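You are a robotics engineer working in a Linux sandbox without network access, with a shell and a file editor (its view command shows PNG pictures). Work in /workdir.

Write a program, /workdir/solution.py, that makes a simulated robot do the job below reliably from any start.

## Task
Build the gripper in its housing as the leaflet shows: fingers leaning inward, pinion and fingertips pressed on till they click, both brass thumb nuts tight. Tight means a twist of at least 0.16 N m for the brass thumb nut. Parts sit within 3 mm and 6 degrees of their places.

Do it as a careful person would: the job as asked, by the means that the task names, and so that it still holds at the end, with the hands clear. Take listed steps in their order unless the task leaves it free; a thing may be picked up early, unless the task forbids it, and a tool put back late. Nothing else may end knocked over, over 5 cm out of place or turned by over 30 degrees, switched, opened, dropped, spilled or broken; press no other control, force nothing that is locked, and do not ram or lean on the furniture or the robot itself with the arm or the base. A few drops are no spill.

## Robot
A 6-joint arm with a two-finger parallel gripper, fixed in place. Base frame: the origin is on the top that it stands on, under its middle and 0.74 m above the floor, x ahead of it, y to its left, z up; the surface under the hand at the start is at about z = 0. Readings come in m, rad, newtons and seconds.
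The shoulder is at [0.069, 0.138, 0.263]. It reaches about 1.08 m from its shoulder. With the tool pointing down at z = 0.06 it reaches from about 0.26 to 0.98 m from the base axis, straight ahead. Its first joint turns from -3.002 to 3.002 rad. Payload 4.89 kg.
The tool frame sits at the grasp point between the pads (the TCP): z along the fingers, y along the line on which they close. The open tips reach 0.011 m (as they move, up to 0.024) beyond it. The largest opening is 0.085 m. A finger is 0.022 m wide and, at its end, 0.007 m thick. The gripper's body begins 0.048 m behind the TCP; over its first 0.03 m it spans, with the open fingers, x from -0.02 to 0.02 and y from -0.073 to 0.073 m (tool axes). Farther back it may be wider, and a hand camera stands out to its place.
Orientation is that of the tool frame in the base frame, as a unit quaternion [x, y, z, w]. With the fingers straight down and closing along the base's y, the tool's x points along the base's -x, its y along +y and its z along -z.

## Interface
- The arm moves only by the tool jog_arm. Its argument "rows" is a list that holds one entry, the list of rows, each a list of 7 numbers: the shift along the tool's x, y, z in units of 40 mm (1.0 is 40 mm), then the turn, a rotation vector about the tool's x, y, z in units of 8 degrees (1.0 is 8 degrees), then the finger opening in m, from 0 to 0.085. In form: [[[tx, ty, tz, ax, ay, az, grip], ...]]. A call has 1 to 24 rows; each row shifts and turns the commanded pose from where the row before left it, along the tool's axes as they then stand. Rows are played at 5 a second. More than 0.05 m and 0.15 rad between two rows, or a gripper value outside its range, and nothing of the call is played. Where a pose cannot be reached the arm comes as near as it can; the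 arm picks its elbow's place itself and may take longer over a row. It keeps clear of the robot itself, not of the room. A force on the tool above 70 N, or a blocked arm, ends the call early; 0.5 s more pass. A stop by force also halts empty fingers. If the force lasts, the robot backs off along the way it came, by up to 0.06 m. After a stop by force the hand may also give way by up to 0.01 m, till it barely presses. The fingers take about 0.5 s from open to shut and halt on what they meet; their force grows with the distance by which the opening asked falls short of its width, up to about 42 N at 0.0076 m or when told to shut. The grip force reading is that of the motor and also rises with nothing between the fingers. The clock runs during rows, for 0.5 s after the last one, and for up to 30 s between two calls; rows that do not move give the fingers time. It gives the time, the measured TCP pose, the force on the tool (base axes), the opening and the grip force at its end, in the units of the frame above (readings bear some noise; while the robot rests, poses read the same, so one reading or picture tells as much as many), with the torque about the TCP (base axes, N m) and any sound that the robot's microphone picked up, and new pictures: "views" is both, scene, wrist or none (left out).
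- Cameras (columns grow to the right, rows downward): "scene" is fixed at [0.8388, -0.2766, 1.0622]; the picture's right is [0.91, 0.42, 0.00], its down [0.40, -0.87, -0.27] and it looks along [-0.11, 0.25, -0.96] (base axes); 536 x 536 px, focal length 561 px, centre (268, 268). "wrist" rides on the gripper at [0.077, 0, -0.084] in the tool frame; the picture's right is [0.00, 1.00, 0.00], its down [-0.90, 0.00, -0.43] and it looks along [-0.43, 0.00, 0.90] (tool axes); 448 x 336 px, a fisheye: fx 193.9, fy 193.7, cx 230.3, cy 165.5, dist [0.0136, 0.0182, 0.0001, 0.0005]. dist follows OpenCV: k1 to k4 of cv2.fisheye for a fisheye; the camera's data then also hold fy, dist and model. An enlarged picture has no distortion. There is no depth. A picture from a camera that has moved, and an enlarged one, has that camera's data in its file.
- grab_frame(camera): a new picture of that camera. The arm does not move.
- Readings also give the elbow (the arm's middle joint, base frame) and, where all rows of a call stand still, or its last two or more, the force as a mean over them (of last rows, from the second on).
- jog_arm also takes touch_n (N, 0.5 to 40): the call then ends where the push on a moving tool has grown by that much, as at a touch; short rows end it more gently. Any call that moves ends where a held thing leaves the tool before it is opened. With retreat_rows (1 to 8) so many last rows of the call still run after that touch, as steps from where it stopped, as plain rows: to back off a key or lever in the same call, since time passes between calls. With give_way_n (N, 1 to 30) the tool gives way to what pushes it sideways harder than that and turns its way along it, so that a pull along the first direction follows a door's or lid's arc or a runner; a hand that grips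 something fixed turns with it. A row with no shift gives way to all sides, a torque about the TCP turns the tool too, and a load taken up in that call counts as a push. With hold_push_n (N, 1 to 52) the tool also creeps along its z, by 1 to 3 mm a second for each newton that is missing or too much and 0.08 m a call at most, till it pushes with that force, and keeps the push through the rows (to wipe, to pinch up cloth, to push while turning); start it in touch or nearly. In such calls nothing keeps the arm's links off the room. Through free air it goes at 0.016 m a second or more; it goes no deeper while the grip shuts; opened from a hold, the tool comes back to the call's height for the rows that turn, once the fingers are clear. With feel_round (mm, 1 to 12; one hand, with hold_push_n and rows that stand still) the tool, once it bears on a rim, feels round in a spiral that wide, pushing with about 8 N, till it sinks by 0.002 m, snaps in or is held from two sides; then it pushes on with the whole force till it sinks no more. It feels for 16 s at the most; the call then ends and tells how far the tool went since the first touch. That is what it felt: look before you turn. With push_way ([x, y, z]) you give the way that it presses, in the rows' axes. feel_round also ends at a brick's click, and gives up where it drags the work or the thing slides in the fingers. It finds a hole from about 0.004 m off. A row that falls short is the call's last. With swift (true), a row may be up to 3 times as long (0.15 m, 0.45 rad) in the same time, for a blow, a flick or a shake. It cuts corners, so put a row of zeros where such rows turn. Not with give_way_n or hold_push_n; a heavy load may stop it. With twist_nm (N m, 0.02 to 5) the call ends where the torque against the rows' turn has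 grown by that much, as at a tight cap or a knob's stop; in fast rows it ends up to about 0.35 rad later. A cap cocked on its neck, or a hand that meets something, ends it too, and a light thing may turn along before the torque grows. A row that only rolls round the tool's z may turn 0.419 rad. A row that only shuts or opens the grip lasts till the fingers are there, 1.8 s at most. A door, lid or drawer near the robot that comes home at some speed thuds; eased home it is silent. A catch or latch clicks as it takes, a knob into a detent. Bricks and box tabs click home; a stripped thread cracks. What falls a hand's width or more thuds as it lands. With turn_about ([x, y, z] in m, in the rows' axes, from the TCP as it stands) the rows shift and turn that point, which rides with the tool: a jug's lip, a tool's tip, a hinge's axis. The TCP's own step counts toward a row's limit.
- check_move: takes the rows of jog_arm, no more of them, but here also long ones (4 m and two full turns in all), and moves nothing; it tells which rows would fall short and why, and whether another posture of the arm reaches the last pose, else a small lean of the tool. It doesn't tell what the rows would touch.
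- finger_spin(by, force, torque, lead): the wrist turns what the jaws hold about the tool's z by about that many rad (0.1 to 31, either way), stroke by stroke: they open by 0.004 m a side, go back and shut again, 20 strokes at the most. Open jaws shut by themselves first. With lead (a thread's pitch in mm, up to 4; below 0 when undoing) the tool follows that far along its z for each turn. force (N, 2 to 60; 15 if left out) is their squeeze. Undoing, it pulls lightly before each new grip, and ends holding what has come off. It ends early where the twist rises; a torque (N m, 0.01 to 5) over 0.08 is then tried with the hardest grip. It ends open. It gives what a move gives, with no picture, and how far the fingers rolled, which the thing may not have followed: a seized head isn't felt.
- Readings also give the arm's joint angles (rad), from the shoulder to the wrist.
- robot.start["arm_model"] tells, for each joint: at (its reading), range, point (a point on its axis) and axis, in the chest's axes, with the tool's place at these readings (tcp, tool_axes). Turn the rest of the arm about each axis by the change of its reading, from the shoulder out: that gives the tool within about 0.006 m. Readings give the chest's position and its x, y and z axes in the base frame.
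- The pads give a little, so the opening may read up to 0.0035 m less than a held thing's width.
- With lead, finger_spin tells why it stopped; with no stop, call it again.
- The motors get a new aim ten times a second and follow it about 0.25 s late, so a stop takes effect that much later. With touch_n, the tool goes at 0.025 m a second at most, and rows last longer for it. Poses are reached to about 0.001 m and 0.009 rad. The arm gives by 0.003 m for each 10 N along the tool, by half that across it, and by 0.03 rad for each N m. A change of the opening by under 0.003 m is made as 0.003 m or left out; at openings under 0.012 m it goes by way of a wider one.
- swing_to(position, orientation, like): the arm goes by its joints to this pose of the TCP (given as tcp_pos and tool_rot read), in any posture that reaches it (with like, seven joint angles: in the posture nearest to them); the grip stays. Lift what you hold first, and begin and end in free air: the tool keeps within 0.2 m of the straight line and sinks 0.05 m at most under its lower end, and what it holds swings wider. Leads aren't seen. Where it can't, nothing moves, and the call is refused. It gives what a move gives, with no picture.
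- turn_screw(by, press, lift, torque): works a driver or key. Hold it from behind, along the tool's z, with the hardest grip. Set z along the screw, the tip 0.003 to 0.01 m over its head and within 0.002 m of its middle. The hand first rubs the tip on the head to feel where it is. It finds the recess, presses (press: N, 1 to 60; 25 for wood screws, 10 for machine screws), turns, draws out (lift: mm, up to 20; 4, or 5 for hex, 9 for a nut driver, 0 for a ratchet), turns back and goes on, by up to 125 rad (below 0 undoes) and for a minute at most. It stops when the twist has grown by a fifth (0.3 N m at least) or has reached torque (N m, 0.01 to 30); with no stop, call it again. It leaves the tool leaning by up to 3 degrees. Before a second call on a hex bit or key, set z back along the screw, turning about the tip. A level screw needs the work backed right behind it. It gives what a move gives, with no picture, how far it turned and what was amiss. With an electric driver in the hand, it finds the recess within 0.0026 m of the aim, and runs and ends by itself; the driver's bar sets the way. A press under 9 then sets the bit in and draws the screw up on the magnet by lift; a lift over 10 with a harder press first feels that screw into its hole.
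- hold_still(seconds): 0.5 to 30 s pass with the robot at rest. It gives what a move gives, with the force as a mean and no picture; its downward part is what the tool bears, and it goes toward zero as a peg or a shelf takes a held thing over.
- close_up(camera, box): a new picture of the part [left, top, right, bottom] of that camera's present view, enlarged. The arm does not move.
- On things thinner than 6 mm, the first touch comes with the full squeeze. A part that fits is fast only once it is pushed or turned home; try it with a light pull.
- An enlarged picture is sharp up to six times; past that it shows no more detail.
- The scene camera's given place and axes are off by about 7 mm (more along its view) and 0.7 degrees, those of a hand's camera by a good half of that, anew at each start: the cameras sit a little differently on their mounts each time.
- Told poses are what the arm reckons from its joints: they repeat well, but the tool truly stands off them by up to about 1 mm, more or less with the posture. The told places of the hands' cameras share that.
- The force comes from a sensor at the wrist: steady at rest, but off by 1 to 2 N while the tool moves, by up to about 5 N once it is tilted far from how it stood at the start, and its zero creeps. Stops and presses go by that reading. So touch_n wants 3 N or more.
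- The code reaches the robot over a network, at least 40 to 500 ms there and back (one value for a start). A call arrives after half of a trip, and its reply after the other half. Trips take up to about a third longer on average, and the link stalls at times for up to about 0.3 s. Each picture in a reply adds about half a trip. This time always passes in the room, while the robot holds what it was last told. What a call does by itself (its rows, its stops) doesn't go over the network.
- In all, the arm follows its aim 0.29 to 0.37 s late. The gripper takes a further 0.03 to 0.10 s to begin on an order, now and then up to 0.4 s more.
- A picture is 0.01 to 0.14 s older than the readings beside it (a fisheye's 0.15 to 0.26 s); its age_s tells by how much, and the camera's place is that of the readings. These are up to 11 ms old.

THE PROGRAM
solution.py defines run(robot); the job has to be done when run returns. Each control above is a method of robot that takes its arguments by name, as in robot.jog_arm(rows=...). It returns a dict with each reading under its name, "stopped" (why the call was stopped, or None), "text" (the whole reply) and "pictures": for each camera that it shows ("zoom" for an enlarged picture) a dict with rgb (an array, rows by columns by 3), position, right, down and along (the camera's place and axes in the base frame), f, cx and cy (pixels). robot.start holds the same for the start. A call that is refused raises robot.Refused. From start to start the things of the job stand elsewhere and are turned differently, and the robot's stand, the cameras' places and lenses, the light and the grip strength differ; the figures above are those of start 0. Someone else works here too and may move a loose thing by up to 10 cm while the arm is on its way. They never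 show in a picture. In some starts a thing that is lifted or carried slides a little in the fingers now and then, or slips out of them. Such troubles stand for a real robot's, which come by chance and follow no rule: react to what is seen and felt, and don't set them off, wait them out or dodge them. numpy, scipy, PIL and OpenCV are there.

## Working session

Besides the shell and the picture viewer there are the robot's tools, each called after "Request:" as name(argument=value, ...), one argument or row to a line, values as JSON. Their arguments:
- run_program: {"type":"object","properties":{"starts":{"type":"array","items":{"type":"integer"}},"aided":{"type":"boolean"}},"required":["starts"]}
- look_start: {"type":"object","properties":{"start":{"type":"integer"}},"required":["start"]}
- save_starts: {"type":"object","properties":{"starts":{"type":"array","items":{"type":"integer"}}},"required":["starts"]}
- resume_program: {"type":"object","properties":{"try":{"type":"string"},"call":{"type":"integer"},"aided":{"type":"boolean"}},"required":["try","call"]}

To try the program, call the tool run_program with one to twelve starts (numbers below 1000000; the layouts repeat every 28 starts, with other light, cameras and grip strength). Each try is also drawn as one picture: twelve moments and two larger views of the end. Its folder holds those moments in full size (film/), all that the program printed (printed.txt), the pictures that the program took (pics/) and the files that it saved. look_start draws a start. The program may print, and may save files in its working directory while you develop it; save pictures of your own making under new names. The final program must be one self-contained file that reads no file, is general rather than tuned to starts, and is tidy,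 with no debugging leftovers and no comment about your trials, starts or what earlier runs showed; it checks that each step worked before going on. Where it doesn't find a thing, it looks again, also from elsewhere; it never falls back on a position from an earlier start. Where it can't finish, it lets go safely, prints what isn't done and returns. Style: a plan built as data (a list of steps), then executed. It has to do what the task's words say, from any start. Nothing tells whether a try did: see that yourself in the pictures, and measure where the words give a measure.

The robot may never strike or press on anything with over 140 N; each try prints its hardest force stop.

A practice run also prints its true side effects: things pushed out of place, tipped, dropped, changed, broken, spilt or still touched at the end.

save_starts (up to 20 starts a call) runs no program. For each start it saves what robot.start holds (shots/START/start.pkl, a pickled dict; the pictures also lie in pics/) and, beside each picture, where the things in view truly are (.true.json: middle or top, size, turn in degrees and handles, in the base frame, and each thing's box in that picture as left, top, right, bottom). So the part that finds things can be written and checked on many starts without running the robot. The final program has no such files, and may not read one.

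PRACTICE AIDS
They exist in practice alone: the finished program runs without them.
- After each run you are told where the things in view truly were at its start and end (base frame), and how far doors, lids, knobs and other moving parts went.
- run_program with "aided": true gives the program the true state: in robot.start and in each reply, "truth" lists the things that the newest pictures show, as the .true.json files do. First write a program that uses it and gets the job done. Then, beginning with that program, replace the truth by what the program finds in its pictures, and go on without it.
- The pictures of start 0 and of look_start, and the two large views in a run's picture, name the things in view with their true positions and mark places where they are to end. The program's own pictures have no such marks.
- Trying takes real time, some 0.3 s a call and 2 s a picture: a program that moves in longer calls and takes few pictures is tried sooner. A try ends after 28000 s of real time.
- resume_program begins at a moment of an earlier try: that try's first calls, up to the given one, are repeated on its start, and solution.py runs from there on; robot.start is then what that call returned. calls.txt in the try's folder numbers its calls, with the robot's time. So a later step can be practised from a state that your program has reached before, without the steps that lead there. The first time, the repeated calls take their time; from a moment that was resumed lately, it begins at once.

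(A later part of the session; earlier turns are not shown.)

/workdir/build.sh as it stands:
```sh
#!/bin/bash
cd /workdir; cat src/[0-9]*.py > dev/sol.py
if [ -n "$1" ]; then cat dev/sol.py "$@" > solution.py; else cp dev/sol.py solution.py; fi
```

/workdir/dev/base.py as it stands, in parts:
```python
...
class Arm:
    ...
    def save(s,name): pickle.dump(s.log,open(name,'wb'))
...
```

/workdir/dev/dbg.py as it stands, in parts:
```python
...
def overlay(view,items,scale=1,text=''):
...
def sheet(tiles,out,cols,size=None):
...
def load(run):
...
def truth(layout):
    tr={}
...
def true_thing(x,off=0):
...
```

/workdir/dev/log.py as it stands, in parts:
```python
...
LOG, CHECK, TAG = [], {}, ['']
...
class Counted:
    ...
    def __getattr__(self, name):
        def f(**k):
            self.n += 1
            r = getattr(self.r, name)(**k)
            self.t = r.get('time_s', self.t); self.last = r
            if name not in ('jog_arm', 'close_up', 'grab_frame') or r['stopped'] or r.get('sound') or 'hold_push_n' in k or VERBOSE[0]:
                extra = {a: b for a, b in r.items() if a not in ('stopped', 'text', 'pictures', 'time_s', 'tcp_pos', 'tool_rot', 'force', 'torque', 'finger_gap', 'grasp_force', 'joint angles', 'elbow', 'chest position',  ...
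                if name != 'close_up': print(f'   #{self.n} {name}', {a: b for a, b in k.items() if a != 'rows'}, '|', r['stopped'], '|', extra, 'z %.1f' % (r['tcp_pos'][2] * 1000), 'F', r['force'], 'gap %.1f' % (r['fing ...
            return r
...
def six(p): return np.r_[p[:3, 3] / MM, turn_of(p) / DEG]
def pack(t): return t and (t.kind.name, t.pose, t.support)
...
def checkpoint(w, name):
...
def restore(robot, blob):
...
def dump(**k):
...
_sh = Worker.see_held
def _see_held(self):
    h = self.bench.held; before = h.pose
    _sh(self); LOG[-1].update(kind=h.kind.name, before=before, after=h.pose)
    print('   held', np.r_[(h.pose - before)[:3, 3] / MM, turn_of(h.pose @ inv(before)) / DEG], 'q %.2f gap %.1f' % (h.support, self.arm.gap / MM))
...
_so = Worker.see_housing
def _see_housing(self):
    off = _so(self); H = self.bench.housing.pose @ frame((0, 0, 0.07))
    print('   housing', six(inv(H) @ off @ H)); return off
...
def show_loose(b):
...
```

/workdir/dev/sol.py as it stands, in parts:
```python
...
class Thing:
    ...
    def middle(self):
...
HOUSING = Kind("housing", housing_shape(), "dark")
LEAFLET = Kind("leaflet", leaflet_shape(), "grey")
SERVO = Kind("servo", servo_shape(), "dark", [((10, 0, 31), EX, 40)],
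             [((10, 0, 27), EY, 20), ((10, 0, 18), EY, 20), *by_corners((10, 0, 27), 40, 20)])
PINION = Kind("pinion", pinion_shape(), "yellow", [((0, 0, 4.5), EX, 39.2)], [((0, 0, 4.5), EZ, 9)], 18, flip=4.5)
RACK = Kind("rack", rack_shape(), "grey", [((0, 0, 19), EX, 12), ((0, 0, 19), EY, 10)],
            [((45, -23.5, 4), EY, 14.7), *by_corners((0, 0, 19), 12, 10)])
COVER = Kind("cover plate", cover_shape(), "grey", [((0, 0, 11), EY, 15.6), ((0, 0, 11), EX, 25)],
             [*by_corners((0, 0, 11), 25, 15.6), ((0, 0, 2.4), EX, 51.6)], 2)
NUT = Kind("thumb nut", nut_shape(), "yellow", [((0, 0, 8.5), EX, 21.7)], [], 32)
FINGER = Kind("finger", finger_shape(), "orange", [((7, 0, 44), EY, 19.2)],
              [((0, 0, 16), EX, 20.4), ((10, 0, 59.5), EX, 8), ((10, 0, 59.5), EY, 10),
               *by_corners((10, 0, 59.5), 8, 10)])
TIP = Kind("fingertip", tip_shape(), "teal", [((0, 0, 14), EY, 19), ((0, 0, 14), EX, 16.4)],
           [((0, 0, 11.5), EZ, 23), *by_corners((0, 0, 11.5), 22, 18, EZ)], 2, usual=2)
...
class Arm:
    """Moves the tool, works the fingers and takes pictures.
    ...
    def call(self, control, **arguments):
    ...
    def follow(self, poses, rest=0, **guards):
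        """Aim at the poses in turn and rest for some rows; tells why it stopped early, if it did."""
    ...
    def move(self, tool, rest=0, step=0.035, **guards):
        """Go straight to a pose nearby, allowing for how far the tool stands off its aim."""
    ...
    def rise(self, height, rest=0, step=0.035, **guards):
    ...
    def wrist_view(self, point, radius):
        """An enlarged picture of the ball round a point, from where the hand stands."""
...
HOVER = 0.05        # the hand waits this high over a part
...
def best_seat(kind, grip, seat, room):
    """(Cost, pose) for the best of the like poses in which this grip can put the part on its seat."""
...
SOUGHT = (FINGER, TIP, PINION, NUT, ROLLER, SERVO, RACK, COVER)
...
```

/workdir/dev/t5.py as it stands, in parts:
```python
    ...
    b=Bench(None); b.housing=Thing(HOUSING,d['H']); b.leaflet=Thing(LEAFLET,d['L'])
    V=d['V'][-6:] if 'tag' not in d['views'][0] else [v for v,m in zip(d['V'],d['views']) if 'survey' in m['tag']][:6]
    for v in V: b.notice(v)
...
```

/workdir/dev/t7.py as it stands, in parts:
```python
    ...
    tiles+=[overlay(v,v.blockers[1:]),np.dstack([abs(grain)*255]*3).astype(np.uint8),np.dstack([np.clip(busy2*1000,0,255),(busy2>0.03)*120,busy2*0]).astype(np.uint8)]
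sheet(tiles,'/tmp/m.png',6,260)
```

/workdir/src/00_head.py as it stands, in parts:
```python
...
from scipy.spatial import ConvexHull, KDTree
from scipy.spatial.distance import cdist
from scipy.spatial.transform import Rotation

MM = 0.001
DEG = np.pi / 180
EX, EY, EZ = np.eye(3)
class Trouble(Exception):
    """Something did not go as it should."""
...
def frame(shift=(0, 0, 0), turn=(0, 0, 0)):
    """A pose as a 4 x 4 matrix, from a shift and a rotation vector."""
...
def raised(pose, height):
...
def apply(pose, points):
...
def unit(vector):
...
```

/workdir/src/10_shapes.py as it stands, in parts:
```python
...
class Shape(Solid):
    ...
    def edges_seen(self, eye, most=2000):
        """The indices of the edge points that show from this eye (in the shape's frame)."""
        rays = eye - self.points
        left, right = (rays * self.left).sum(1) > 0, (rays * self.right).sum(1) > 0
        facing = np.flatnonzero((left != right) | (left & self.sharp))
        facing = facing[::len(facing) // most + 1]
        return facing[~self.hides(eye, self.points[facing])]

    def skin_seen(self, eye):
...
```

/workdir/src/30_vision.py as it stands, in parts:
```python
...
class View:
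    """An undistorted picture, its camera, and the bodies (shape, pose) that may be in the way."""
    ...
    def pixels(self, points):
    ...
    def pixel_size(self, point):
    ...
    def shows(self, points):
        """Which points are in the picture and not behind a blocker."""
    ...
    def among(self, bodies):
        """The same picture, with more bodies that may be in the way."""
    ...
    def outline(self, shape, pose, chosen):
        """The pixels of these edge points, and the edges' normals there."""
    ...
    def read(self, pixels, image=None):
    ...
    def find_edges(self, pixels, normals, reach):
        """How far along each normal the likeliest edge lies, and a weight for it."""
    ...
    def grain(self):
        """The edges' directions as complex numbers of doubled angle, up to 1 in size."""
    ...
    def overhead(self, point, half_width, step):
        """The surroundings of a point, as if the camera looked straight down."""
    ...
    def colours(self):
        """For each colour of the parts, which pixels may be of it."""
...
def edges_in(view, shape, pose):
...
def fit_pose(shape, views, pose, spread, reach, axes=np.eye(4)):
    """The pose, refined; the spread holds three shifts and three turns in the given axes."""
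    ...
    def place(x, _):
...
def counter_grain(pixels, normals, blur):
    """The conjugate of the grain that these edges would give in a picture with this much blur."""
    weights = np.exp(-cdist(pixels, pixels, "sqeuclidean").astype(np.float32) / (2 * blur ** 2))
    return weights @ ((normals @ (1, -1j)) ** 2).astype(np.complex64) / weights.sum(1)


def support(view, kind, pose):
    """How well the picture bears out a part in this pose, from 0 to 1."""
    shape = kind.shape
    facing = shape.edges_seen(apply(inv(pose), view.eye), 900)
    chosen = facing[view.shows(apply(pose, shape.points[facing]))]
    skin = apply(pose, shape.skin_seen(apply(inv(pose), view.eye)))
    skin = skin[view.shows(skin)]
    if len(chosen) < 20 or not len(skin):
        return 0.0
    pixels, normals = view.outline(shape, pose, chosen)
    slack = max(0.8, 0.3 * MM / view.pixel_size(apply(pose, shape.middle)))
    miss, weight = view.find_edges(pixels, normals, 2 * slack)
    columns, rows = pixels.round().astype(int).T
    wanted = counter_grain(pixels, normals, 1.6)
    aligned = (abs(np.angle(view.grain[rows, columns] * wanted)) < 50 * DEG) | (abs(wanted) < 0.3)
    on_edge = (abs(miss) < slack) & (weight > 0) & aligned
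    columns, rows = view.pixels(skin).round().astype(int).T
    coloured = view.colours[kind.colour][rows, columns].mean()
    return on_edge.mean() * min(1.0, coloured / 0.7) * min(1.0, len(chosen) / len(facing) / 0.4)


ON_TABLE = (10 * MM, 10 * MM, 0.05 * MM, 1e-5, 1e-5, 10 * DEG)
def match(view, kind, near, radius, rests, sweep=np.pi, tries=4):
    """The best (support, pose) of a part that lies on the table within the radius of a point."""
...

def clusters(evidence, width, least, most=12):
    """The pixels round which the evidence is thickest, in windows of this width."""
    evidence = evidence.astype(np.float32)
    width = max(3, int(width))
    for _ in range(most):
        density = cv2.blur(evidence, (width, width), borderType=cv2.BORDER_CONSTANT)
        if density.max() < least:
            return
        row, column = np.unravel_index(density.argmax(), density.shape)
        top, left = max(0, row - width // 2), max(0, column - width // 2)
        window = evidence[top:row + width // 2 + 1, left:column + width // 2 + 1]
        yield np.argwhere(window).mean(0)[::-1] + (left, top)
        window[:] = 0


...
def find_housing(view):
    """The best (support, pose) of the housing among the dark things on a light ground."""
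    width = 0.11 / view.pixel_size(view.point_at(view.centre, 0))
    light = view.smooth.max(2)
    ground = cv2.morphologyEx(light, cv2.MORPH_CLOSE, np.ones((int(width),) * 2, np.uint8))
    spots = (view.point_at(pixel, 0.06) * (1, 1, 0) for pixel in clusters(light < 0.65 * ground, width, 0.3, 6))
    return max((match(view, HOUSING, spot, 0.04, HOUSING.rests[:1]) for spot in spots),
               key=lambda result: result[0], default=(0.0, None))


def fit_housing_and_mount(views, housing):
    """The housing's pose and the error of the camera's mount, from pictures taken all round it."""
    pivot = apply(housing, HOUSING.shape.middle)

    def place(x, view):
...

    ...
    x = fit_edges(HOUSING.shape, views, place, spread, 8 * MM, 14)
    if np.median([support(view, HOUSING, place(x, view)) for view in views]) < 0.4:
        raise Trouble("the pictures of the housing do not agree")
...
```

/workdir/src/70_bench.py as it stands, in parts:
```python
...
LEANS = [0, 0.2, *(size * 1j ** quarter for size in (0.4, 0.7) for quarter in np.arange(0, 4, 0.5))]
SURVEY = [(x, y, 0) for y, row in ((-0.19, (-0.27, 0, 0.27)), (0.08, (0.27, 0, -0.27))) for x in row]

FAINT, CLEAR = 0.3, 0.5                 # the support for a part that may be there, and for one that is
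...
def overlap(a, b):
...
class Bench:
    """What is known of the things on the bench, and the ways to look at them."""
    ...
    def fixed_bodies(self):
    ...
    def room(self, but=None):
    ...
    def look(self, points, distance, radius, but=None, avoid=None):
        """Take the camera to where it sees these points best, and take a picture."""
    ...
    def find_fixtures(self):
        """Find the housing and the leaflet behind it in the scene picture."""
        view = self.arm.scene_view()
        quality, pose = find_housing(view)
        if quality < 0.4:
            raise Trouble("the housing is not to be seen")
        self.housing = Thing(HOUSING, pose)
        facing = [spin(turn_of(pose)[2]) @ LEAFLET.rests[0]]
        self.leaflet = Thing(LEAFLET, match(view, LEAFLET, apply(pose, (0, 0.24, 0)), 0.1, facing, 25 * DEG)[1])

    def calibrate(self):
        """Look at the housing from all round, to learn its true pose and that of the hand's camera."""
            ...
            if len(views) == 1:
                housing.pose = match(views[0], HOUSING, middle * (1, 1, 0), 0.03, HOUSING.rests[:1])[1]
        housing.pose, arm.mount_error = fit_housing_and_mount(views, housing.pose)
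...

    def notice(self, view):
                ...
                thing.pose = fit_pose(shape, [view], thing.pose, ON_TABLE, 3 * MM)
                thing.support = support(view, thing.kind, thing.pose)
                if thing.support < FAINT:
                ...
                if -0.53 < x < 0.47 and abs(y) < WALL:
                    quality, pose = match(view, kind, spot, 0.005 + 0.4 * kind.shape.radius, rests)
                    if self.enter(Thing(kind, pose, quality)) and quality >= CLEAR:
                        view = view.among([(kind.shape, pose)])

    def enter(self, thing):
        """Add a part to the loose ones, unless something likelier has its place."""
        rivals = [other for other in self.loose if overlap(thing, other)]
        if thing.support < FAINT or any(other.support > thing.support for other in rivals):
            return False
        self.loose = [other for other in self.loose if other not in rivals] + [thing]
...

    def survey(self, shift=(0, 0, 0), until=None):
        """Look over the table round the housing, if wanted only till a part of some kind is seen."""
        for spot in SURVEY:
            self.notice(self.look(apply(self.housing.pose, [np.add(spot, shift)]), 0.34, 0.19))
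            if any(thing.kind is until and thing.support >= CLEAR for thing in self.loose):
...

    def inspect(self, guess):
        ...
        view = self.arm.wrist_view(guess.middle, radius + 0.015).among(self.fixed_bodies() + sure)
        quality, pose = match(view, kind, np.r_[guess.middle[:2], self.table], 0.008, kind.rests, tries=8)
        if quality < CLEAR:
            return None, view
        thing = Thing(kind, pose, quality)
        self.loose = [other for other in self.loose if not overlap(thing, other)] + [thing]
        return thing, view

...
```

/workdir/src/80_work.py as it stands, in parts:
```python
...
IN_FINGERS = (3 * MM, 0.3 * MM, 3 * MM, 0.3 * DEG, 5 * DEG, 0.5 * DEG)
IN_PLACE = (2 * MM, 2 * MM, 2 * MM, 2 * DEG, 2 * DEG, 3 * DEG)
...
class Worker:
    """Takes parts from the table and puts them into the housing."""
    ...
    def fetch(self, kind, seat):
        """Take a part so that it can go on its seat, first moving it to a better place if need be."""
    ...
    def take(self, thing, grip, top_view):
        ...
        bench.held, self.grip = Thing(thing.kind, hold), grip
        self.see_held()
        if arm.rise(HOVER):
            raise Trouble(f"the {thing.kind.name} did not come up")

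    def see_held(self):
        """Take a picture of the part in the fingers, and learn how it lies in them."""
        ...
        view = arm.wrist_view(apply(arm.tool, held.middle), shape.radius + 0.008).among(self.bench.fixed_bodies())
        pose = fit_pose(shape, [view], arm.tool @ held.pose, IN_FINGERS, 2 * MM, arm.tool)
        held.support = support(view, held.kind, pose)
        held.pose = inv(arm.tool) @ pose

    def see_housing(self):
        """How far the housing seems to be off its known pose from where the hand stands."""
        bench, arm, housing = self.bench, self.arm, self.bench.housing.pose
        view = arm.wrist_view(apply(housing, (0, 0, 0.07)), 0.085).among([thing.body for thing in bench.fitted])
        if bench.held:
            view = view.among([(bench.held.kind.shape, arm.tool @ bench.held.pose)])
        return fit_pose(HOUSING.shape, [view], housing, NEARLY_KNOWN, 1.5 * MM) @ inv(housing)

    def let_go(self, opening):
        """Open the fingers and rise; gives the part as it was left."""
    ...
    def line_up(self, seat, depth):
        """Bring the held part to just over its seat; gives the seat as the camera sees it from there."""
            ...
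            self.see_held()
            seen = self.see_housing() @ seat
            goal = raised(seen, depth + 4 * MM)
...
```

```bash
cd /workdir && python3 - <<'EOF'
p='/workdir/src/70_bench.py'; s=open(p).read()
s=s.replace('''SURVEY = [(x, y, 0) for y, row in ((-0.19, (-0.27, 0, 0.27)), (0.08, (0.27, 0, -0.27))) for x in row]''',
'''SURVEY = [(way * x, y, 0) for way, y in ((1, -0.05), (-1, 0.13), (1, -0.23)) for x in np.linspace(-0.33, 0.33, 5)]''')
s=s.replace("[np.add(spot, shift)]), 0.34, 0.19))","[np.add(spot, shift)]), 0.27, 0.135))")
open(p,'w').write(s)
p='/workdir/src/80_work.py'; s=open(p).read()
s=s.replace('''        pose = fit_pose(shape, [view], arm.tool @ held.pose, IN_FINGERS, 2 * MM, arm.tool)
        held.support = support(view, held.kind, pose)
        held.pose = inv(arm.tool) @ pose
''','''        known = arm.tool @ held.pose
        poses = [fit_pose(shape, [view], known, IN_FINGERS, reach, arm.tool) for reach in (MM, 4 * MM)]
        supports = [support(view, held.kind, pose) for pose in poses]
        held.support = max(supports)
        if fresh or held.support > support(view, held.kind, known) + 0.07:
            held.pose = inv(arm.tool) @ poses[np.argmax(supports)]
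''').replace("def see_held(self):","def see_held(self, fresh=False):").replace('''        self.see_held()
        if arm.rise(HOVER):''','''        self.see_held(fresh=True)
        if arm.rise(HOVER):''')
s=s.rstrip()+'''

    def seat_for(self, step):
        """The part's place in the housing, shifted as far as the part that it meets lies off its own."""
        housing = self.bench.housing.pose
        seat = housing @ frame(np.multiply(step.at, MM), step.yaw * DEG * EZ)
        if step.meets:
            meant, other = self.seats[step.meets]
            point = apply(seat, np.multiply(step.meets_at, MM))
            seat = frame((apply(other.pose @ inv(meant), point) - point) * (1, 1, 0)) @ seat
        return seat

    def height_over(self, seat):
        return (self.arm.tool @ self.bench.held.pose)[2, 3] - seat[2, 3]

    def check_seated(self, thing, seat):
        """Look at a part that was put in from two sides; gives its pose."""
        bench, arm, shape = self.bench, self.arm, thing.kind.shape
        views = []
        for _ in range(2):
            if views:
                bench.look(apply(seat, shape.skin[::8]), 0.17, 0.085)
            off = self.see_housing(thing)
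            view = arm.wrist_view(thing.middle, shape.radius + 0.008)
            views.append(View(view.rgb, inv(off) @ view.camera, view.focal, view.centre + 0.5, view.blockers))
        views = [view.among(bench.fixed_bodies()) for view in views]
        pose = fit_pose(shape, views, thing.pose, IN_PLACE, 2 * MM)
        thing.support = min(support(view, thing.kind, pose) for view in views)
        thing.pose = pose


'''
s=s.replace('''    def see_housing(self):''','''    def see_housing(self, before):''').replace('''.among([thing.body for thing in bench.fitted])
        if bench.held:
            view = view.among([(bench.held.kind.shape, arm.tool @ bench.held.pose)])
''','''
        view = view.among([thing.body for thing in (*bench.fitted, before)])
''').replace("self.see_housing() @ seat","self.see_housing(Thing(held.kind, arm.tool @ held.pose)) @ seat")
open(p,'w').write(s)
p='/workdir/dev/log.py'; s=open(p).read()
s=s.replace("def _see_held(self):","def _see_held(self, fresh=False):").replace("_sh(self);","_sh(self, fresh);").replace("def _see_housing(self):","def _see_housing(self, t):").replace("_so(self);","_so(self, t);")
s=s.replace("'chest axes', 'truth')}","'chest axes', 'truth') and not a.startswith(('joints allow', 'stopped in'))}").replace("'|', r['stopped'], '|'","'|', str(r['stopped']).split('; the commanded')[0], '|'")
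open(p,'w').write(s)
EOF
cat > src/90_plan.py <<'EOF'
# ---------------------------------------------------------------- the job

@dataclass
class Step:
    """One part to put in. Places are in millimetres and degrees, in the housing's frame."""

    name: str
    kind: Kind
    at: tuple
    yaw: float
    depth: float                # how far it goes down after it first meets something
    fixing: str = "lay"         # lay, push, click or screw
    meets: str = None           # the earlier step whose part it has to line up with
    meets_at: tuple = (0, 0, 0)  # where, in its own frame


PLAN = [
    Step("servo", SERVO, (0, 0, 32), 0, 14.2),
    Step("pinion", PINION, (0, 0, 70), 0, 6, "click", "servo"),
    Step("first rack", RACK, (-53, 0, 69.8), 0, 9.7, "lay", "pinion", (53, -18, 0)),
    Step("second rack", RACK, (53, 0, 69.8), 180, 9.7, "lay", "pinion", (53, -18, 0)),
    Step("cover plate", COVER, (0, 0, 79.5), 0, 12.5),
    Step("first thumb nut", NUT, (0, 45.9, 84.3), 0, 7.7, "screw"),
    Step("second thumb nut", NUT, (0, -45.9, 84.3), 0, 7.7, "screw"),
    Step("first finger", FINGER, (-53, 0, 78), 0, 24, "push", "first rack"),
    Step("second finger", FINGER, (53, 0, 78), 180, 24, "push", "second rack"),
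    Step("first fingertip", TIP, (-43, 0, 133.9), 0, 8.1, "click", "first finger"),
    Step("second fingertip", TIP, (43, 0, 133.9), 0, 8.1, "click", "second finger"),
]
EOF
cat > dev/e8.py <<'EOF'
def do(w, step):
    b, arm = w.bench, w.arm; TAG[0] = step.name
    if not b.held:
        w.fetch(step.kind, w.seat_for(step))
        checkpoint(w, 'fetched ' + step.name)
    seat = best_seat(step.kind, w.grip, w.seat_for(step), b.room())[1]
    seen = w.line_up(seat, step.depth * MM)
    arm.move(raised(seen, -4 * MM) @ inv(b.held.pose), step=3 * MM, touch_n=5)
    print('   touched at', six(inv(seen) @ arm.tool @ b.held.pose))
    if step.fixing == 'screw':
        checkpoint(w, 'on ' + step.name)
        for i in range(4):
            r = arm.call('finger_spin', by=25, force=20, torque=0.2, lead=1.0); print(r['text'].split('chest axes')[1][55:], r['torque'], 'h', w.height_over(seen) / MM)
            if 'twist' in r['text']: break
        arm.aim = arm.tool; arm.opening = arm.gap
    elif w.height_over(seen) > 1.2 * MM or step.fixing != 'lay':
        arm.follow([], rest=3, hold_push_n=12 if step.fixing == 'lay' else 30, feel_round=2)
        print(arm.robot.last['text'].split('chest axes')[1][55:])
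        print('   pushed to', six(inv(seen) @ arm.tool @ b.held.pose))
        arm.follow([], rest=3, hold_push_n=2)
        print('   eased to', six(inv(seen) @ arm.tool @ b.held.pose))
    t = w.let_go(w.grip.loose)
    if step.fixing == 'screw': t.pose = seat
    arm.rise(0.03, rest=2)
    w.check_seated(t, seat); LOG[-1].update(found=pack(t))
    print('   seated', six(inv(seat) @ t.pose), '%.2f' % t.support)
    b.fitted.append(t); w.seats[step.name] = seat, t
    checkpoint(w, 'done ' + step.name)
def run(robot):
    if 'BLOB' in globals(): w = restore(robot, BLOB); b = w.bench; arm = w.arm
    else: arm = Arm(Counted(robot)); b = Bench(arm); w = Worker(b)
    try:
        if not b.housing:
            b.find_fixtures(); b.calibrate(); b.survey(); show_loose(b)
            checkpoint(w, 'surveyed')
        for step in PLAN[:UPTO]:
            if step.name not in w.seats: do(w, step)
    except Trouble as t: print('TROUBLE', t)
    finally:
        dump(H=b.housing.pose, L=b.leaflet.pose, E=arm.mount_error)
EOF
echo "UPTO = 5" > dev/upto.py; ./build.sh dev/log.py dev/upto.py dev/e8.py; python3 -c "import solution"
```

```text
(no output)
```

Request:
run_program(
  starts=[8],
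)

```text
start 8: the program ran to its end; ended at 283 s after 117 calls; force stops 0; side effects: none; picture: runs/018_start8/film.png
truly, at the start (base frame, m): servo middle [0.573, -0.185, 0.022], turned -48.0 degrees; toothed rack middle [0.743, 0.135, 0.016], turned 19.0 degrees; gripper finger middle [0.76, -0.048, 0.032], turned -69.0 degrees; toothed rack middle [0.873, -0.154, 0.016], turned 96.0 degrees; gripper finger middle [0.625, 0.1, 0.032], turned -5.0 degrees; cover plate middle [0.861, 0.01, 0.009], turned 170.0 degrees; pinion middle [0.588, -0.119, 0.005], turned 111.0 degrees; fingertip middle [0.814, -0.11, 0.008], turned -147.0 degrees; fingertip middle [0.625, -0.038, 0.008], turned 19.0 degrees; brass thumb nut middle [0.887, 0.11, 0.007], turned -132.0 degrees; brass thumb nut middle [0.952, -0.032, 0.007], turned -110.0 degrees
truly, at the end (base frame, m): servo middle [0.72, 0.03, 0.054], turned 0.0 degrees; toothed rack middle [0.743, 0.135, 0.016], turned 19.0 degrees; gripper finger middle [0.76, -0.048, 0.032], turned -69.0 degrees; toothed rack middle [0.873, -0.154, 0.016], turned 96.0 degrees; gripper finger middle [0.625, 0.1, 0.032], turned -5.0 degrees; cover plate middle [0.861, 0.01, 0.009], turned 170.0 degrees; pinion middle [0.71, 0.03, 0.076], turned 43.0 degrees; fingertip middle [0.814, -0.11, 0.008], turned -147.0 degrees; fingertip middle [0.625, -0.038, 0.008], turned 19.0 degrees; brass thumb nut middle [0.887, 0.11, 0.007], turned -132.0 degrees; brass thumb nut middle [0.952, -0.032, 0.007], turned -110.0 degrees; roller middle [1.07, -0.06, 0.008], turned 0.0 degrees; roller middle [1.093, -0.015, 0.008], turned 0.0 degrees; roller middle [1.115, -0.06, 0.008], turned 0.0 degrees; roller middle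 [1.138, -0.015, 0.008], turned 0.0 degrees; roller middle [1.16, -0.06, 0.008], turned 0.0 degrees
ect servo q 0.64 -> ('0.63', array([ 572.99, -184.1 ,   22.96]), 'up 1.00', 'yaw -48')
   held [ 0.24 -0.09  0.91 -0.06  0.29  0.28] q 0.76 gap 40.0
== fetched servo call 56 t 160.7 cpu 52
   held [ 0.  0.  0.  0. -0.  0.] q 0.69 gap 40.0
   housing [ 0.3  -0.23 -0.78  0.01 -0.01  0.02]
   held [ 0.  0.  0.  0. -0.  0.] q 0.75 gap 40.0
   housing [ 0.25 -0.21 -0.9   0.01 -0.02  0.04]
   held [ 0.  0.  0.  0. -0.  0.] q 0.76 gap 40.0
   housing [ 0.21 -0.35 -0.63  0.01 -0.02  0.03]
   held [ 0.  0.  0.  0. -0.  0.] q 0.77 gap 40.0
   housing [ 0.19 -0.04 -0.8  -0.   -0.01  0.04]
   #70 jog_arm {'touch_n': 5} | stopped in row 8: the force on the tool changed by as much as was asked | {} z 80.6 F [-0.2, -0.6, 0.7] gap 40.0
   touched at [ 0.66 -0.29  0.05  0.14 -0.09 -0.13]
   housing [ 0.25 -0.35 -0.81 -0.   -0.02  0.02]
   housing [ 0.14  0.09 -0.79 -0.01 -0.01  0.01]
   seated [ 0.16  0.3   0.71  0.12  0.19 -0.03] 0.05
== done servo call 78 t 188.9 cpu 55
   inspect pinion q 0.47 -> ('0.71', array([ 587.55, -118.06,    5.4 ]), 'up 1.00', 'yaw -9')
   held [-0.51 -0.04  0.55 -0.34 -0.09  0.39] q 0.85 gap 39.2
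== fetched pinion call 87 t 214.8 cpu 62
   held [ 0.  0.  0. -0. -0.  0.] q 0.79 gap 39.2
   housing [ 0.44 -0.3  -1.01  0.01 -0.01 -0.02]
   held [ 0.  0.  0. -0. -0.  0.] q 0.82 gap 39.2
   housing [ 0.46 -0.33 -0.97  0.02 -0.01 -0.02]
   held [ 0.  0.  0. -0. -0.  0.] q 0.82 gap 39.2
   housing [ 0.49 -0.29 -0.79  0.02 -0.02 -0.01]
   held [ 0.  0.  0. -0. -0.  0.] q 0.81 gap 39.2
   housing [ 0.23 -0.3  -0.66  0.02 -0.01 -0.02]
   #101 jog_arm {'touch_n': 5} | stopped in row 5: the force on the tool changed by as much as was asked | {} z 96.7 F [0.3, 0.2, 0.7] gap 39.2
   touched at [ 0.44  0.4   0.97 -0.34 -0.11 -0.11]
   #102 jog_arm {'hold_push_n': 30, 'feel_round': 2} | None | {'mean force': [2.82, -1.15, 7.97], 'the tool went since the first touch': [-0.0027, 0.0006, -0.0001]} z 96.4 F [3.7, -1.0, 7.6] gap 39.2
1.0]]
   pushed to [-0.59 -1.6   0.66  0.64 -0.11  1.26]
   #103 jog_arm {'hold_push_n': 2} | None | {'mean force': [3.87, -0.94, 4.37]} z 97.0 F [3.9, -0.6, 3.4] gap 39.2
   eased to [-1.   -2.26  1.26  0.36 -0.32  0.29]
   housing [ 0.12 -0.34 -0.8   0.02 -0.   -0.04]
   housing [-0.05 -0.46 -0.29  0.01 -0.01 -0.01]
   seated [-0.08 -0.55  1.28 -0.04 -0.01  3.33] 0.80
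== done pinion call 111 t 263.9 cpu 66
   inspect rack q 0.52 -> ('0.50', array([ 874.59, -149.95,   41.37]), 'up -0.09', 'yaw 5')
TROUBLE the rack is not where it was
```

```bash
cd /workdir/dev; head -c 1500 ../runs/018_start8/printed.txt; cat > show.py <<'EOF'
from dbg import *
# show.py run first last [cols]  : views with their fits
d=load(sys.argv[1]); K={k.name:k for k in (*SOUGHT,)}
idx=[int(a) for a in sys.argv[2].split(',')] if len(sys.argv)>2 else None
if idx is None:
    for i,m in enumerate(d['views']): print(i,m['tag'].replace('<_',' ').split(' ')[0][:14]+':'+m['step'][:1]+m['step'][-3:],end=' | ')
else:
    T=[]
    for i in idx:
        v,m=d['V'][i],d['views'][i]; it=[]
        if 'after' in m: it=[(K[m['kind']].shape,m['tool']@m['after'])]
        elif m.get('found'): it=[(K[m['found'][0]].shape,m['found'][1])]
        T.append(overlay(v,it,text=f"{i} {m['tag']}"))
    sheet(T,'/tmp/m.png',int(sys.argv[3]) if len(sys.argv)>3 else 3)
EOF
python3 show.py 018_start8
```

```text
loose: inger 0.64 (623 102); inger 0.76 (760 -48); plate 0.78 (861 11); b nut 0.54 (886 111); b nut 0.82 (952 -31); rack 0.48 (873 -153); inger 0.35 (1154 78); plate 0.42 (1168 224); rack 0.45 (743 136); inion 0.48 (588 -119); servo 0.61 (573 -184); ertip 0.48 (631 -41); ertip 0.45 (814 -109)
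== surveyed call 46 t 134.4 cpu 50
   inspect servo q 0.64 -> ('0.63', array([ 572.99, -184.1 ,   22.96]), 'up 1.00', 'yaw -48')
   held [ 0.24 -0.09  0.91 -0.06  0.29  0.28] q 0.76 gap 40.0
== fetched servo call 56 t 160.7 cpu 52
   held [ 0.  0.  0.  0. -0.  0.] q 0.69 gap 40.0
   housing [ 0.3  -0.23 -0.78  0.01 -0.01  0.02]
   held [ 0.  0.  0.  0. -0.  0.] q 0.75 gap 40.0
   housing [ 0.25 -0.21 -0.9   0.01 -0.02  0.04]
   held [ 0.  0.  0.  0. -0.  0.] q 0.76 gap 40.0
   housing [ 0.21 -0.35 -0.63  0.01 -0.02  0.03]
   held [ 0.  0.  0.  0. -0.  0.] q 0.77 gap 40.0
   housing [ 0.19 -0.04 -0.8  -0.   -0.01  0.04]
   #70 jog_arm {'touch_n': 5} | stopped in row 8: the force on the tool changed by as much as was asked | {} z 80.6 F [-0.2, -0.6, 0.7] gap 40.0
   touched at [ 0.66 -0.29  0.05  0.14 -0.09 -0.13]
   housing [ 0.25 -0.35 -0.81 -0.   -0.02  0.02]
   housing [ 0.14  0.09 -0.79 -0.01 -0.01  0.01]
   seated [ 0.16  0.3   0.71  0.12  0.19 -0.03] 0.05
== done servo call 78 t 188.9 cpu 55
   inspect pinion q 0.47 -> ('0.71', array([ 587.55, -118.06,    5.4 ]), 'up 1.00', 'yaw -9')
   held [-0.51 -0.04  0.55 -0.34 -0.09  0.39] q 0.85 gap 39.2
== fetched pinion call 87 t 214.8 cpu 0 calibrate<run: | 1 calibrate<run: | 2 calibrate<run: | 3 calibrate<run: | 4 calibrate<run: | 5 calibrate<run: | 6 calibrate<run: | 7 look<survey: | 8 look<survey: | 9 look<survey: | 10 look<survey: | 11 look<survey: | 12 look<survey: | 13 look<survey: | 14 look<survey: | 15 look<survey: | 16 look<survey: | 17 look<survey: | 18 look<survey: | 19 look<survey: | 20 look<survey: | 21 look<survey: | 22 look<inspect:srvo | 23 inspect:srvo | 24 take<fetch:srvo | 25 see_held:srvo | 26 see_held:srvo | 27 see_housing:srvo | 28 see_held:srvo | 29 see_housing:srvo | 30 see_held:srvo | 31 see_housing:srvo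 | 32 see_held:srvo | 33 see_housing:srvo | 34 see_housing:srvo | 35 check_seated<d:srvo | 36 look<check_sea:srvo | 37 see_housing:srvo | 38 check_seated<d:srvo | 39 look<inspect:pion | 40 inspect:pion | 41 take<fetch:pion | 42 see_held:pion | 43 see_held:pion | 44 see_housing:pion | 45 see_held:pion | 46 see_housing:pion | 47 see_held:pion | 48 see_housing:pion | 49 see_held:pion | 50 see_housing:pion | 51 see_housing:pion | 52 check_seated<d:pion | 53 look<check_sea:pion | 54 see_housing:pion | 55 check_seated<d:pion | 56 look<inspect:fack | 57 inspect:fack | 58 take<fetch:fack | 
```

```bash
cd /workdir/dev && python3 show.py 018_start8 35,38,42,49,52,55,56,57,58
```

```text
(no output)
```

View /tmp/m.png

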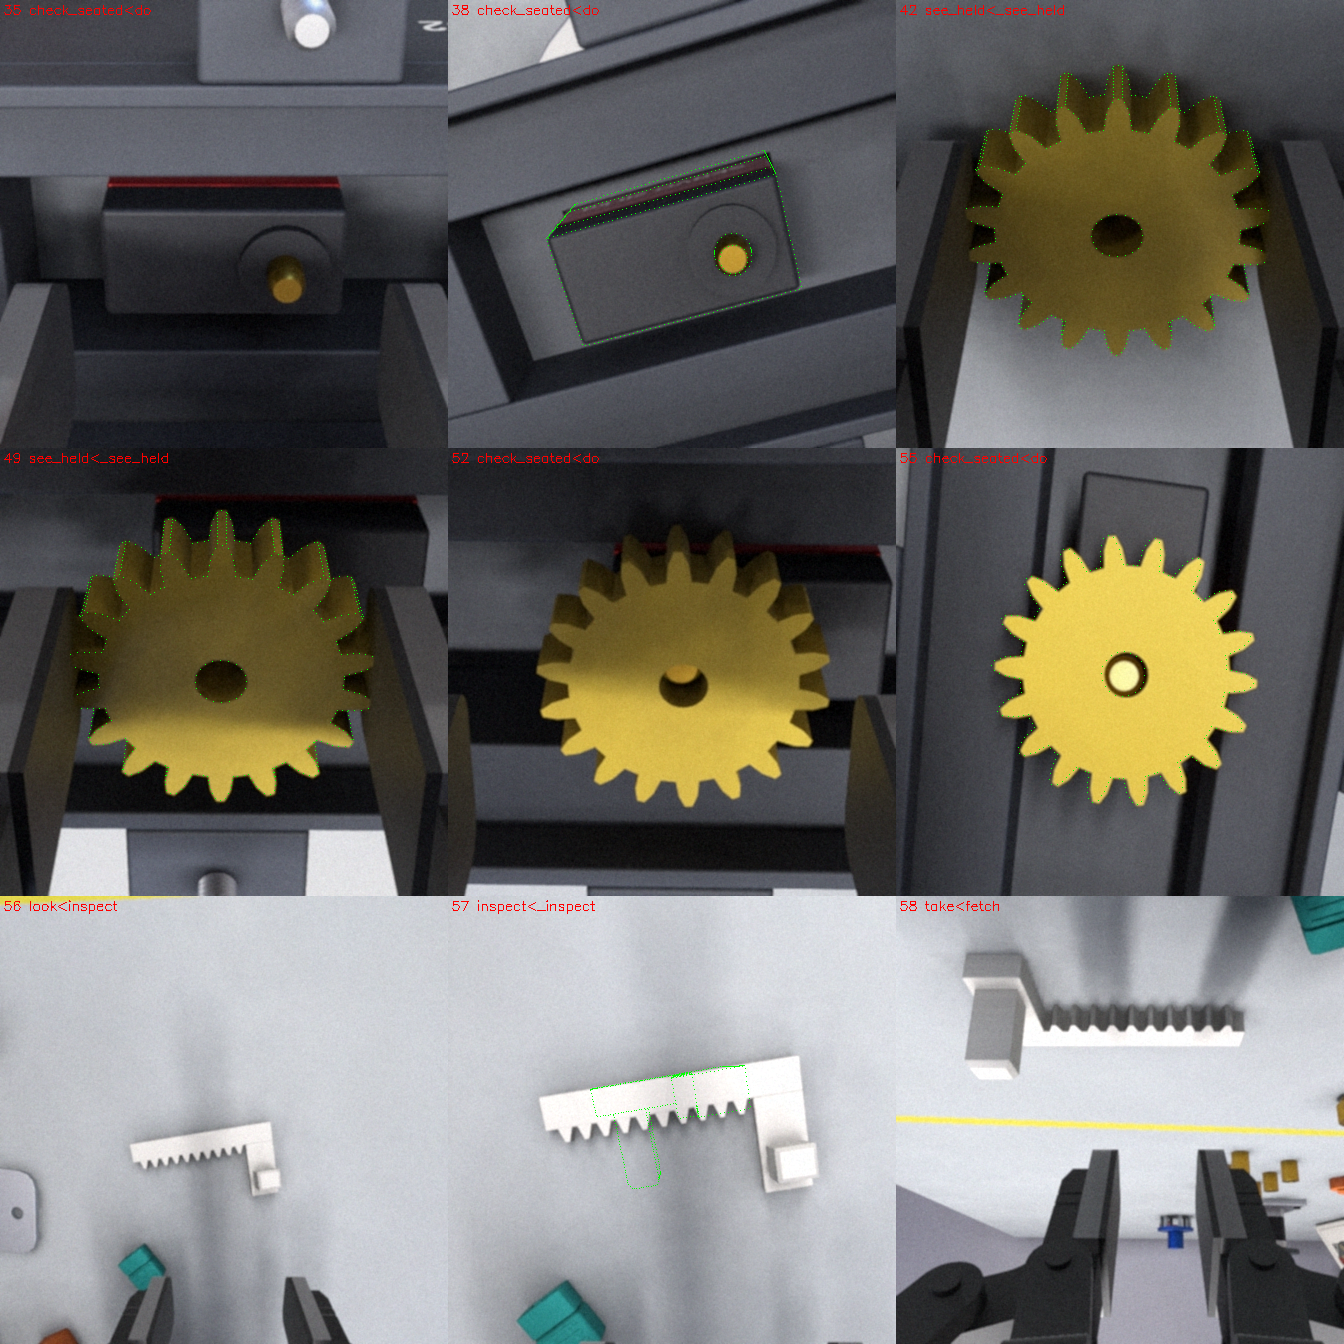

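```bash
cd /workdir/dev && timeout 200 python3 - <<'EOF'
from dbg import *
d=load('018_start8'); T=[]
p=true_thing([x for x in truth(8) if x['name']=='toothed rack'][1]); p.pose[2,3]=d['H'][2,3]
for i in (56,57):
    v=d['V'][i]; sh=RACK.shape
    pose=fit_pose(sh,[v],p.pose,ON_TABLE,3*MM); print(i,support(v,RACK,pose),(apply(pose,sh.middle)-p.middle)*1000, v.pixel_size(p.middle)*1000)
    ch=edges_in(v,sh,pose); px,n=v.outline(sh,pose,ch); miss,w=v.find_edges(px,n,2.4)
    c,r=px.round().astype(int).T; wa=counter_grain(px,n,1.6); al=(abs(np.angle(v.grain[r,c]*wa))<50*DEG)|(abs(wa)<.3)
    sk=apply(pose,sh.skin_seen(apply(inv(pose),v.eye))); c2,r2=v.pixels(sk).round().astype(int).T
    print('  miss',(abs(miss)<1.15).mean(),'w',(w>0).mean(),'dir',al.mean(),'col',v.colours['grey'][r2,c2].mean())
    q,ps=match(v,RACK,np.r_[p.middle[:2],0.0008],0.008,RACK.rests[:1],tries=8); print('  match',q)
    if i==57:
        im=cv2.resize(v.rgb,None,fx=3,fy=3,interpolation=cv2.INTER_CUBIC)
        for u,m,ww,a in zip(px,miss,w,al):
            col=(0,200,0) if abs(m)<1.15 and ww>0 and a else (0,0,255) if ww==0 else (255,0,0) if abs(m)>=1.15 else (255,0,255)
            cv2.circle(im,tuple(((u+.5)*3).astype(int).tolist()),1,col,-1)
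        Image.fromarray(im[400:1000,200:1200]).save('/tmp/m.png')
EOF
```

```text
56 0.5222222222222223 [ 0.3   1.11 -0.  ] 0.5688391417587476
  miss 0.8244444444444444 w 0.9844444444444445 dir 0.6655555555555556 col 1.0
  match 0.2652284263959391
57 0.6044444444444445 [ 0.25  1.16 -0.01] 0.3080599590244266
  miss 0.8401775804661488 w 0.9877913429522752 dir 0.6970033296337403 col 1.0
  match 0.6022222222222222
```

View /tmp/m.png

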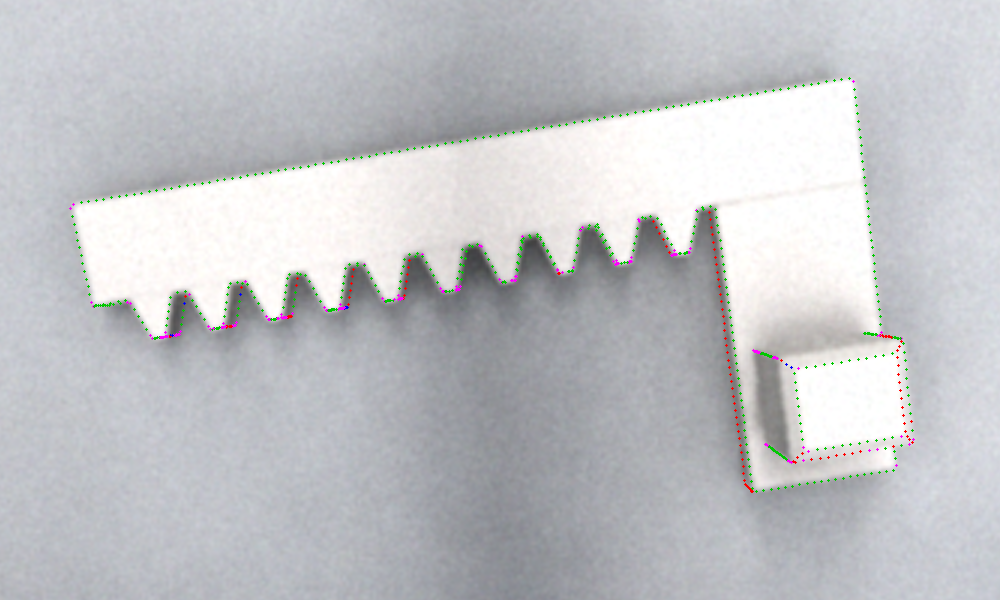

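```bash
cd /workdir && python3 - <<'EOF'
p='/workdir/src/10_shapes.py'; s=open(p).read()
s=s.replace('''        facing = np.flatnonzero((left != right) | (left & self.sharp))
''','''        end_on = abs((unit(rays) * self.along).sum(1)) > 0.88
        facing = np.flatnonzero(((left != right) | (left & self.sharp)) & ~end_on)
''')
open(p,'w').write(s)
p='/workdir/src/30_vision.py'; s=open(p).read()
a=s.index('def support(view'); b=s.index('def clusters')
s=s[:a]+'''def support(view, shape, pose):
    """The share of a shape's edges that the picture bears out."""
    facing = shape.edges_seen(apply(inv(pose), view.eye), 900)
    chosen = facing[view.shows(apply(pose, shape.points[facing]))]
    if len(chosen) < 20:
        return 0.0
    pixels, normals = view.outline(shape, pose, chosen)
    slack = max(0.8, 0.3 * MM / view.pixel_size(apply(pose, shape.middle)))
    miss, weight = view.find_edges(pixels, normals, 2 * slack)
    columns, rows = pixels.round().astype(int).T
    wanted = counter_grain(pixels, normals, 1.6)
    aligned = (abs(np.angle(view.grain[rows, columns] * wanted)) < 50 * DEG) | (abs(wanted) < 0.3)
    on_edge = (abs(miss) < slack) & (weight > 0) & aligned
    return on_edge.mean() * min(1.0, len(chosen) / len(facing) / 0.4)


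def likeness(view, kind, pose):
    """How well edges and colour bear out a part on the table, from 0 to 1."""
    skin = apply(pose, kind.shape.skin_seen(apply(inv(pose), view.eye)))
    columns, rows = view.pixels(skin[view.shows(skin)]).round().astype(int).T
    coloured = view.colours[kind.colour][rows, columns].sum() / max(1, len(rows))
    return support(view, kind.shape, pose) * min(1.0, coloured / 0.7)


ON_TABLE = (10 * MM, 10 * MM, 0.05 * MM, 1e-5, 1e-5, 10 * DEG)


def guesses_for(view, kind, rest, near, radius, sweep):
    """The poses of this rest, within the radius of a point, that go best with the picture's grain."""
    shape = kind.shape
    step = (shape.radius + 0.022) / 65
    shifts = int(radius / step) + 1
    middle = near + apply(rest, shape.middle)[2] * EZ
    slant = norm(middle - view.eye) / (view.eye[2] - middle[2])
    top = view.overhead(middle, radius + 1.15 * slant * shape.radius + 3 * step, step)
    windows = np.lib.stride_tricks.sliding_window_view(top.grain.astype(np.complex64), (2 * shifts + 1,) * 2)
    fold = kind.fold if abs(rest[2, 2]) > 0.99 else 1
    half = min(sweep, np.pi / fold)
    found = []
    for yaw in np.linspace(-half, half, int(half * shape.radius / step / 1.25) + 2)[:-1]:
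        pose = frame(near, yaw * EZ) @ rest
        chosen = shape.edges_seen(apply(inv(pose), view.eye), 170 + 30 * fold)
        pixels, normals = top.outline(shape, pose, chosen)
        columns, rows = np.clip(pixels.round().astype(int) - shifts, 0, len(windows) - 1).T
        wanted = counter_grain(pixels, normals, 1.6 * max(1, view.pixel_size(middle) / step))
        scores = np.tensordot(wanted, windows[rows, columns], 1).real / abs(wanted).sum()
        row, column = np.unravel_index(scores.argmax(), scores.shape)
        found.append((scores.max(), frame((step * (column - shifts), step * (shifts - row), 0)) @ pose))
    least = max(0.12, 0.75 * max(score for score, _ in found))
    peaks = [(score, pose) for i, (score, pose) in enumerate(found)
             if score >= max(least, found[i - 1][0], found[(i + 1) % len(found)][0])]
    peaks.sort(key=lambda peak: -peak[0])
    return [fit_pose(shape, [view], pose, ON_TABLE, 2.5 * step) for _, pose in peaks[:4]]


def match(view, kind, near, radius, rests, sweep=np.pi):
    """The likeliest part of this kind on the table within the radius of a point; odd rests count for less."""
    things = [Thing(kind, pose, likeness(view, kind, pose) * (1 if i < kind.usual else 0.9))
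              for i, rest in enumerate(rests) for pose in guesses_for(view, kind, rest, near, radius, sweep)]
    return max(things, key=lambda thing: thing.support, default=Thing(kind, frame(near), 0.0))


'''+s[b:]
s=s.replace('''    """The best (support, pose) of the housing among the dark things on a light ground."""''','''    """The likeliest housing among the dark things on a light ground."""''')
s=s.replace('''               key=lambda result: result[0], default=(0.0, None))''','''               key=lambda thing: thing.support, default=Thing(HOUSING, frame(), 0.0))''')
s=s.replace("support(view, HOUSING, place(x, view))","support(view, HOUSING.shape, place(x, view))")
open(p,'w').write(s)
p='/workdir/src/70_bench.py'; s=open(p).read()
s=s.replace('''        quality, pose = find_housing(view)
        if quality < 0.4:
            raise Trouble("the housing is not to be seen")
        self.housing = Thing(HOUSING, pose)
''','''        self.housing = find_housing(view)
        if self.housing.support < 0.4:
            raise Trouble("the housing is not to be seen")
        pose = self.housing.pose
''').replace("Thing(LEAFLET, match(view, LEAFLET, apply(pose, (0, 0.24, 0)), 0.1, facing, 25 * DEG)[1])","match(view, LEAFLET, apply(pose, (0, 0.24, 0)), 0.1, facing, 25 * DEG)")
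s=s.replace("0.03, HOUSING.rests[:1])[1]","0.03, HOUSING.rests[:1]).pose")
s=s.replace("thing.support = support(view, thing.kind, thing.pose)","thing.support = likeness(view, thing.kind, thing.pose)")
s=s.replace('''                    quality, pose = match(view, kind, spot, 0.005 + 0.4 * kind.shape.radius, rests)
                    if self.enter(Thing(kind, pose, quality)) and quality >= CLEAR:
                        view = view.among([(kind.shape, pose)])
''','''                    thing = match(view, kind, spot, 0.005 + 0.4 * kind.shape.radius, rests)
                    if self.enter(thing) and thing.support >= CLEAR:
                        view = view.among([thing.body])
''')
s=s.replace('''        quality, pose = match(view, kind, np.r_[guess.middle[:2], self.table], 0.008, kind.rests, tries=8)
        if quality < CLEAR:
            return None, view
        thing = Thing(kind, pose, quality)
''','''        thing = match(view, kind, np.r_[guess.middle[:2], self.table], 0.004 + 0.2 * radius, kind.rests)
        if thing.support < CLEAR:
            return None, view
''')
open(p,'w').write(s)
p='/workdir/src/80_work.py'; s=open(p).read()
s=s.replace("support(view, thing.kind, pose)","support(view, shape, pose)").replace("support(view, held.kind, ","support(view, shape, ")
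open(p,'w').write(s)
EOF
./build.sh; cd dev; sed -i "s/if 'survey' in m\['tag'\]\]\[:6\]/if 'survey' in m['tag']][:15]/" t5.py;  (timeout 500 python3 t5.py 018_start8 017_start8 016_start{23,2} > /tmp/a.txt 2>&1 &);  timeout 500 python3 t5.py 016_start{11,18,0,26}; cat /tmp/a.txt
```

```text
016_start11 78s rvo55(-178) ack76 ger73 ack70 ger70 ate88 ion64 tip68 tip72 nut77 nut90 
   FP [('inger', 31, 429, 51), ('plate', 69, 37, 25), ('servo', 34, -73, 33), ('rack', 53, -243, 180)]
016_start18 83s rvo69 ack72 ger74 ack58 ger66 ate68 ion40 tip68 tip63 nut82 nut95 
   FP [('rack', 43, 44, 30), ('rack', 45, -63, 29)]
016_start0 92s rvo60 ack55 ger63 ack60 ger76 ate65 ion33 tip59 tip64 nut84 nut65 
   FP [('plate', 58, 137, 203), ('rack', 51, -57, 30)]
016_start26 85s rvo83 ack50 ger70 ack37 ger67 ate61 ion55 tip61 tip56 nut93 nut80 
   FP [('inger', 31, 408, 39), ('t kit', 33, 304, 93), ('t kit', 41, 305, 146), ('rack', 47, 449, 224), ('rack', 56, 480, 325), ('rack', 34, 331, -80), ('rack', 39, 331, 347), ('servo', 37, -36, 41), ('servo', 45, 35, 41)]
018_start8 110s rvo47 ack70 ger75 ack73 ger69 ate82 ion66 tip49 MISS-fingertip nut51 nut81 
   FP [('inger', 38, 444, 48), ('plate', 44, 458, 195), ('plate', 31, 105, 38), ('ertip', 48, -78, -73)]
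017_start8 88s rvo67 ack66 ger78 ack55 ger56 ate65 MISS-pinion tip72 tip43 nut75 nut65 
   FP [('inger', 34, 426, 34), ('b nut', 43, -111, -146), ('servo', 51, -10, 64)]
016_start23 97s rvo73 ack63 ger68 ack57 ger67 ate67 ion57 tip63 tip56 nut79 nut83 
   FP [('plate', 37, 464, 196), ('servo', 56, 3, 41), ('plate', 34, -54, -11)]
```

```bash
cd /workdir && python3 - <<'EOF'
p='/workdir/src/30_vision.py'; s=open(p).read()
s=s.replace('''    weights = np.exp(-cdist(pixels, pixels, "sqeuclidean").astype(np.float32) / (2 * blur ** 2))
    return weights @ ((normals @ (1, -1j)) ** 2).astype(np.complex64) / weights.sum(1)
''','''    tree = KDTree(pixels)
    pairs = tree.sparse_distance_matrix(tree, 2.5 * blur, output_type="ndarray")
    weights = np.exp(-0.5 * (pairs["v"] / blur) ** 2)
    sums = np.zeros(len(pixels), np.complex64)
    np.add.at(sums, pairs["i"], (weights * (normals @ (1, -1j))[pairs["j"]] ** 2).astype(np.complex64))
    return sums / np.bincount(pairs["i"], weights).astype(np.float32)
''')
open(p,'w').write(s)
p='/workdir/src/00_head.py'; s=open(p).read()
s=s.replace("from scipy.spatial.distance import cdist\n","")
open(p,'w').write(s)
p='/workdir/src/70_bench.py'; s=open(p).read()
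s=s.replace('''        rivals = [other for other in self.loose if overlap(thing, other)]
        if thing.support < FAINT or any(other.support > thing.support for other in rivals):
''','''        if thing.support < FAINT or overlap(self.housing, thing):
            return False
        rivals = [other for other in self.loose if overlap(thing, other)]
        if any(other.support > thing.support for other in rivals):
''')
open(p,'w').write(s)
EOF
./build.sh; cd dev; timeout 500 python3 -m cProfile -o /tmp/p t5.py 016_start11; python3 -c "
import pstats; pstats.Stats('/tmp/p').sort_stats('tottime').print_stats(14)" | cut -c1-150 | tail -20; env | grep -i thread
```

```text
016_start11 19s rvo55(-178) ack76 ger73 ack70 ger70 ate88 ion64 tip68 tip72 nut77 nut90 
   FP [('inger', 30, 429, 51), ('rack', 31, -59, 10), ('rack', 52, -243, 180)]
   Ordered by: internal time
   List reduced from 2393 to 14 due to restriction <14>

   ncalls  tottime  percall  cumtime  percall filename:lineno(function)
   190181    2.018    0.000    2.018    0.000 {method 'reduce' of 'numpy.ufunc' objects}
    30355    1.916    0.000    7.185    0.000 /workdir/dev/sol.py:139(hides)
       86    1.798    0.021   15.996    0.186 /workdir/dev/sol.py:589(guesses_for)
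    19592    1.644    0.000    1.644    0.000 {method 'reduceat' of 'numpy.ufunc' objects}
    83948    0.639    0.000    0.655    0.000 /workdir/dev/sol.py:52(apply)
    26142    0.510    0.000    0.510    0.000 /workdir/dev/sol.py:410(pixels)
    66552    0.385    0.000    1.329    0.000 /workdir/dev/sol.py:60(unit)
      182    0.384    0.002    8.618    0.047 /workdir/dev/sol.py:507(fit_edges)
     6227    0.376    0.000    3.821    0.001 /workdir/dev/sol.py:209(edges_seen)
```

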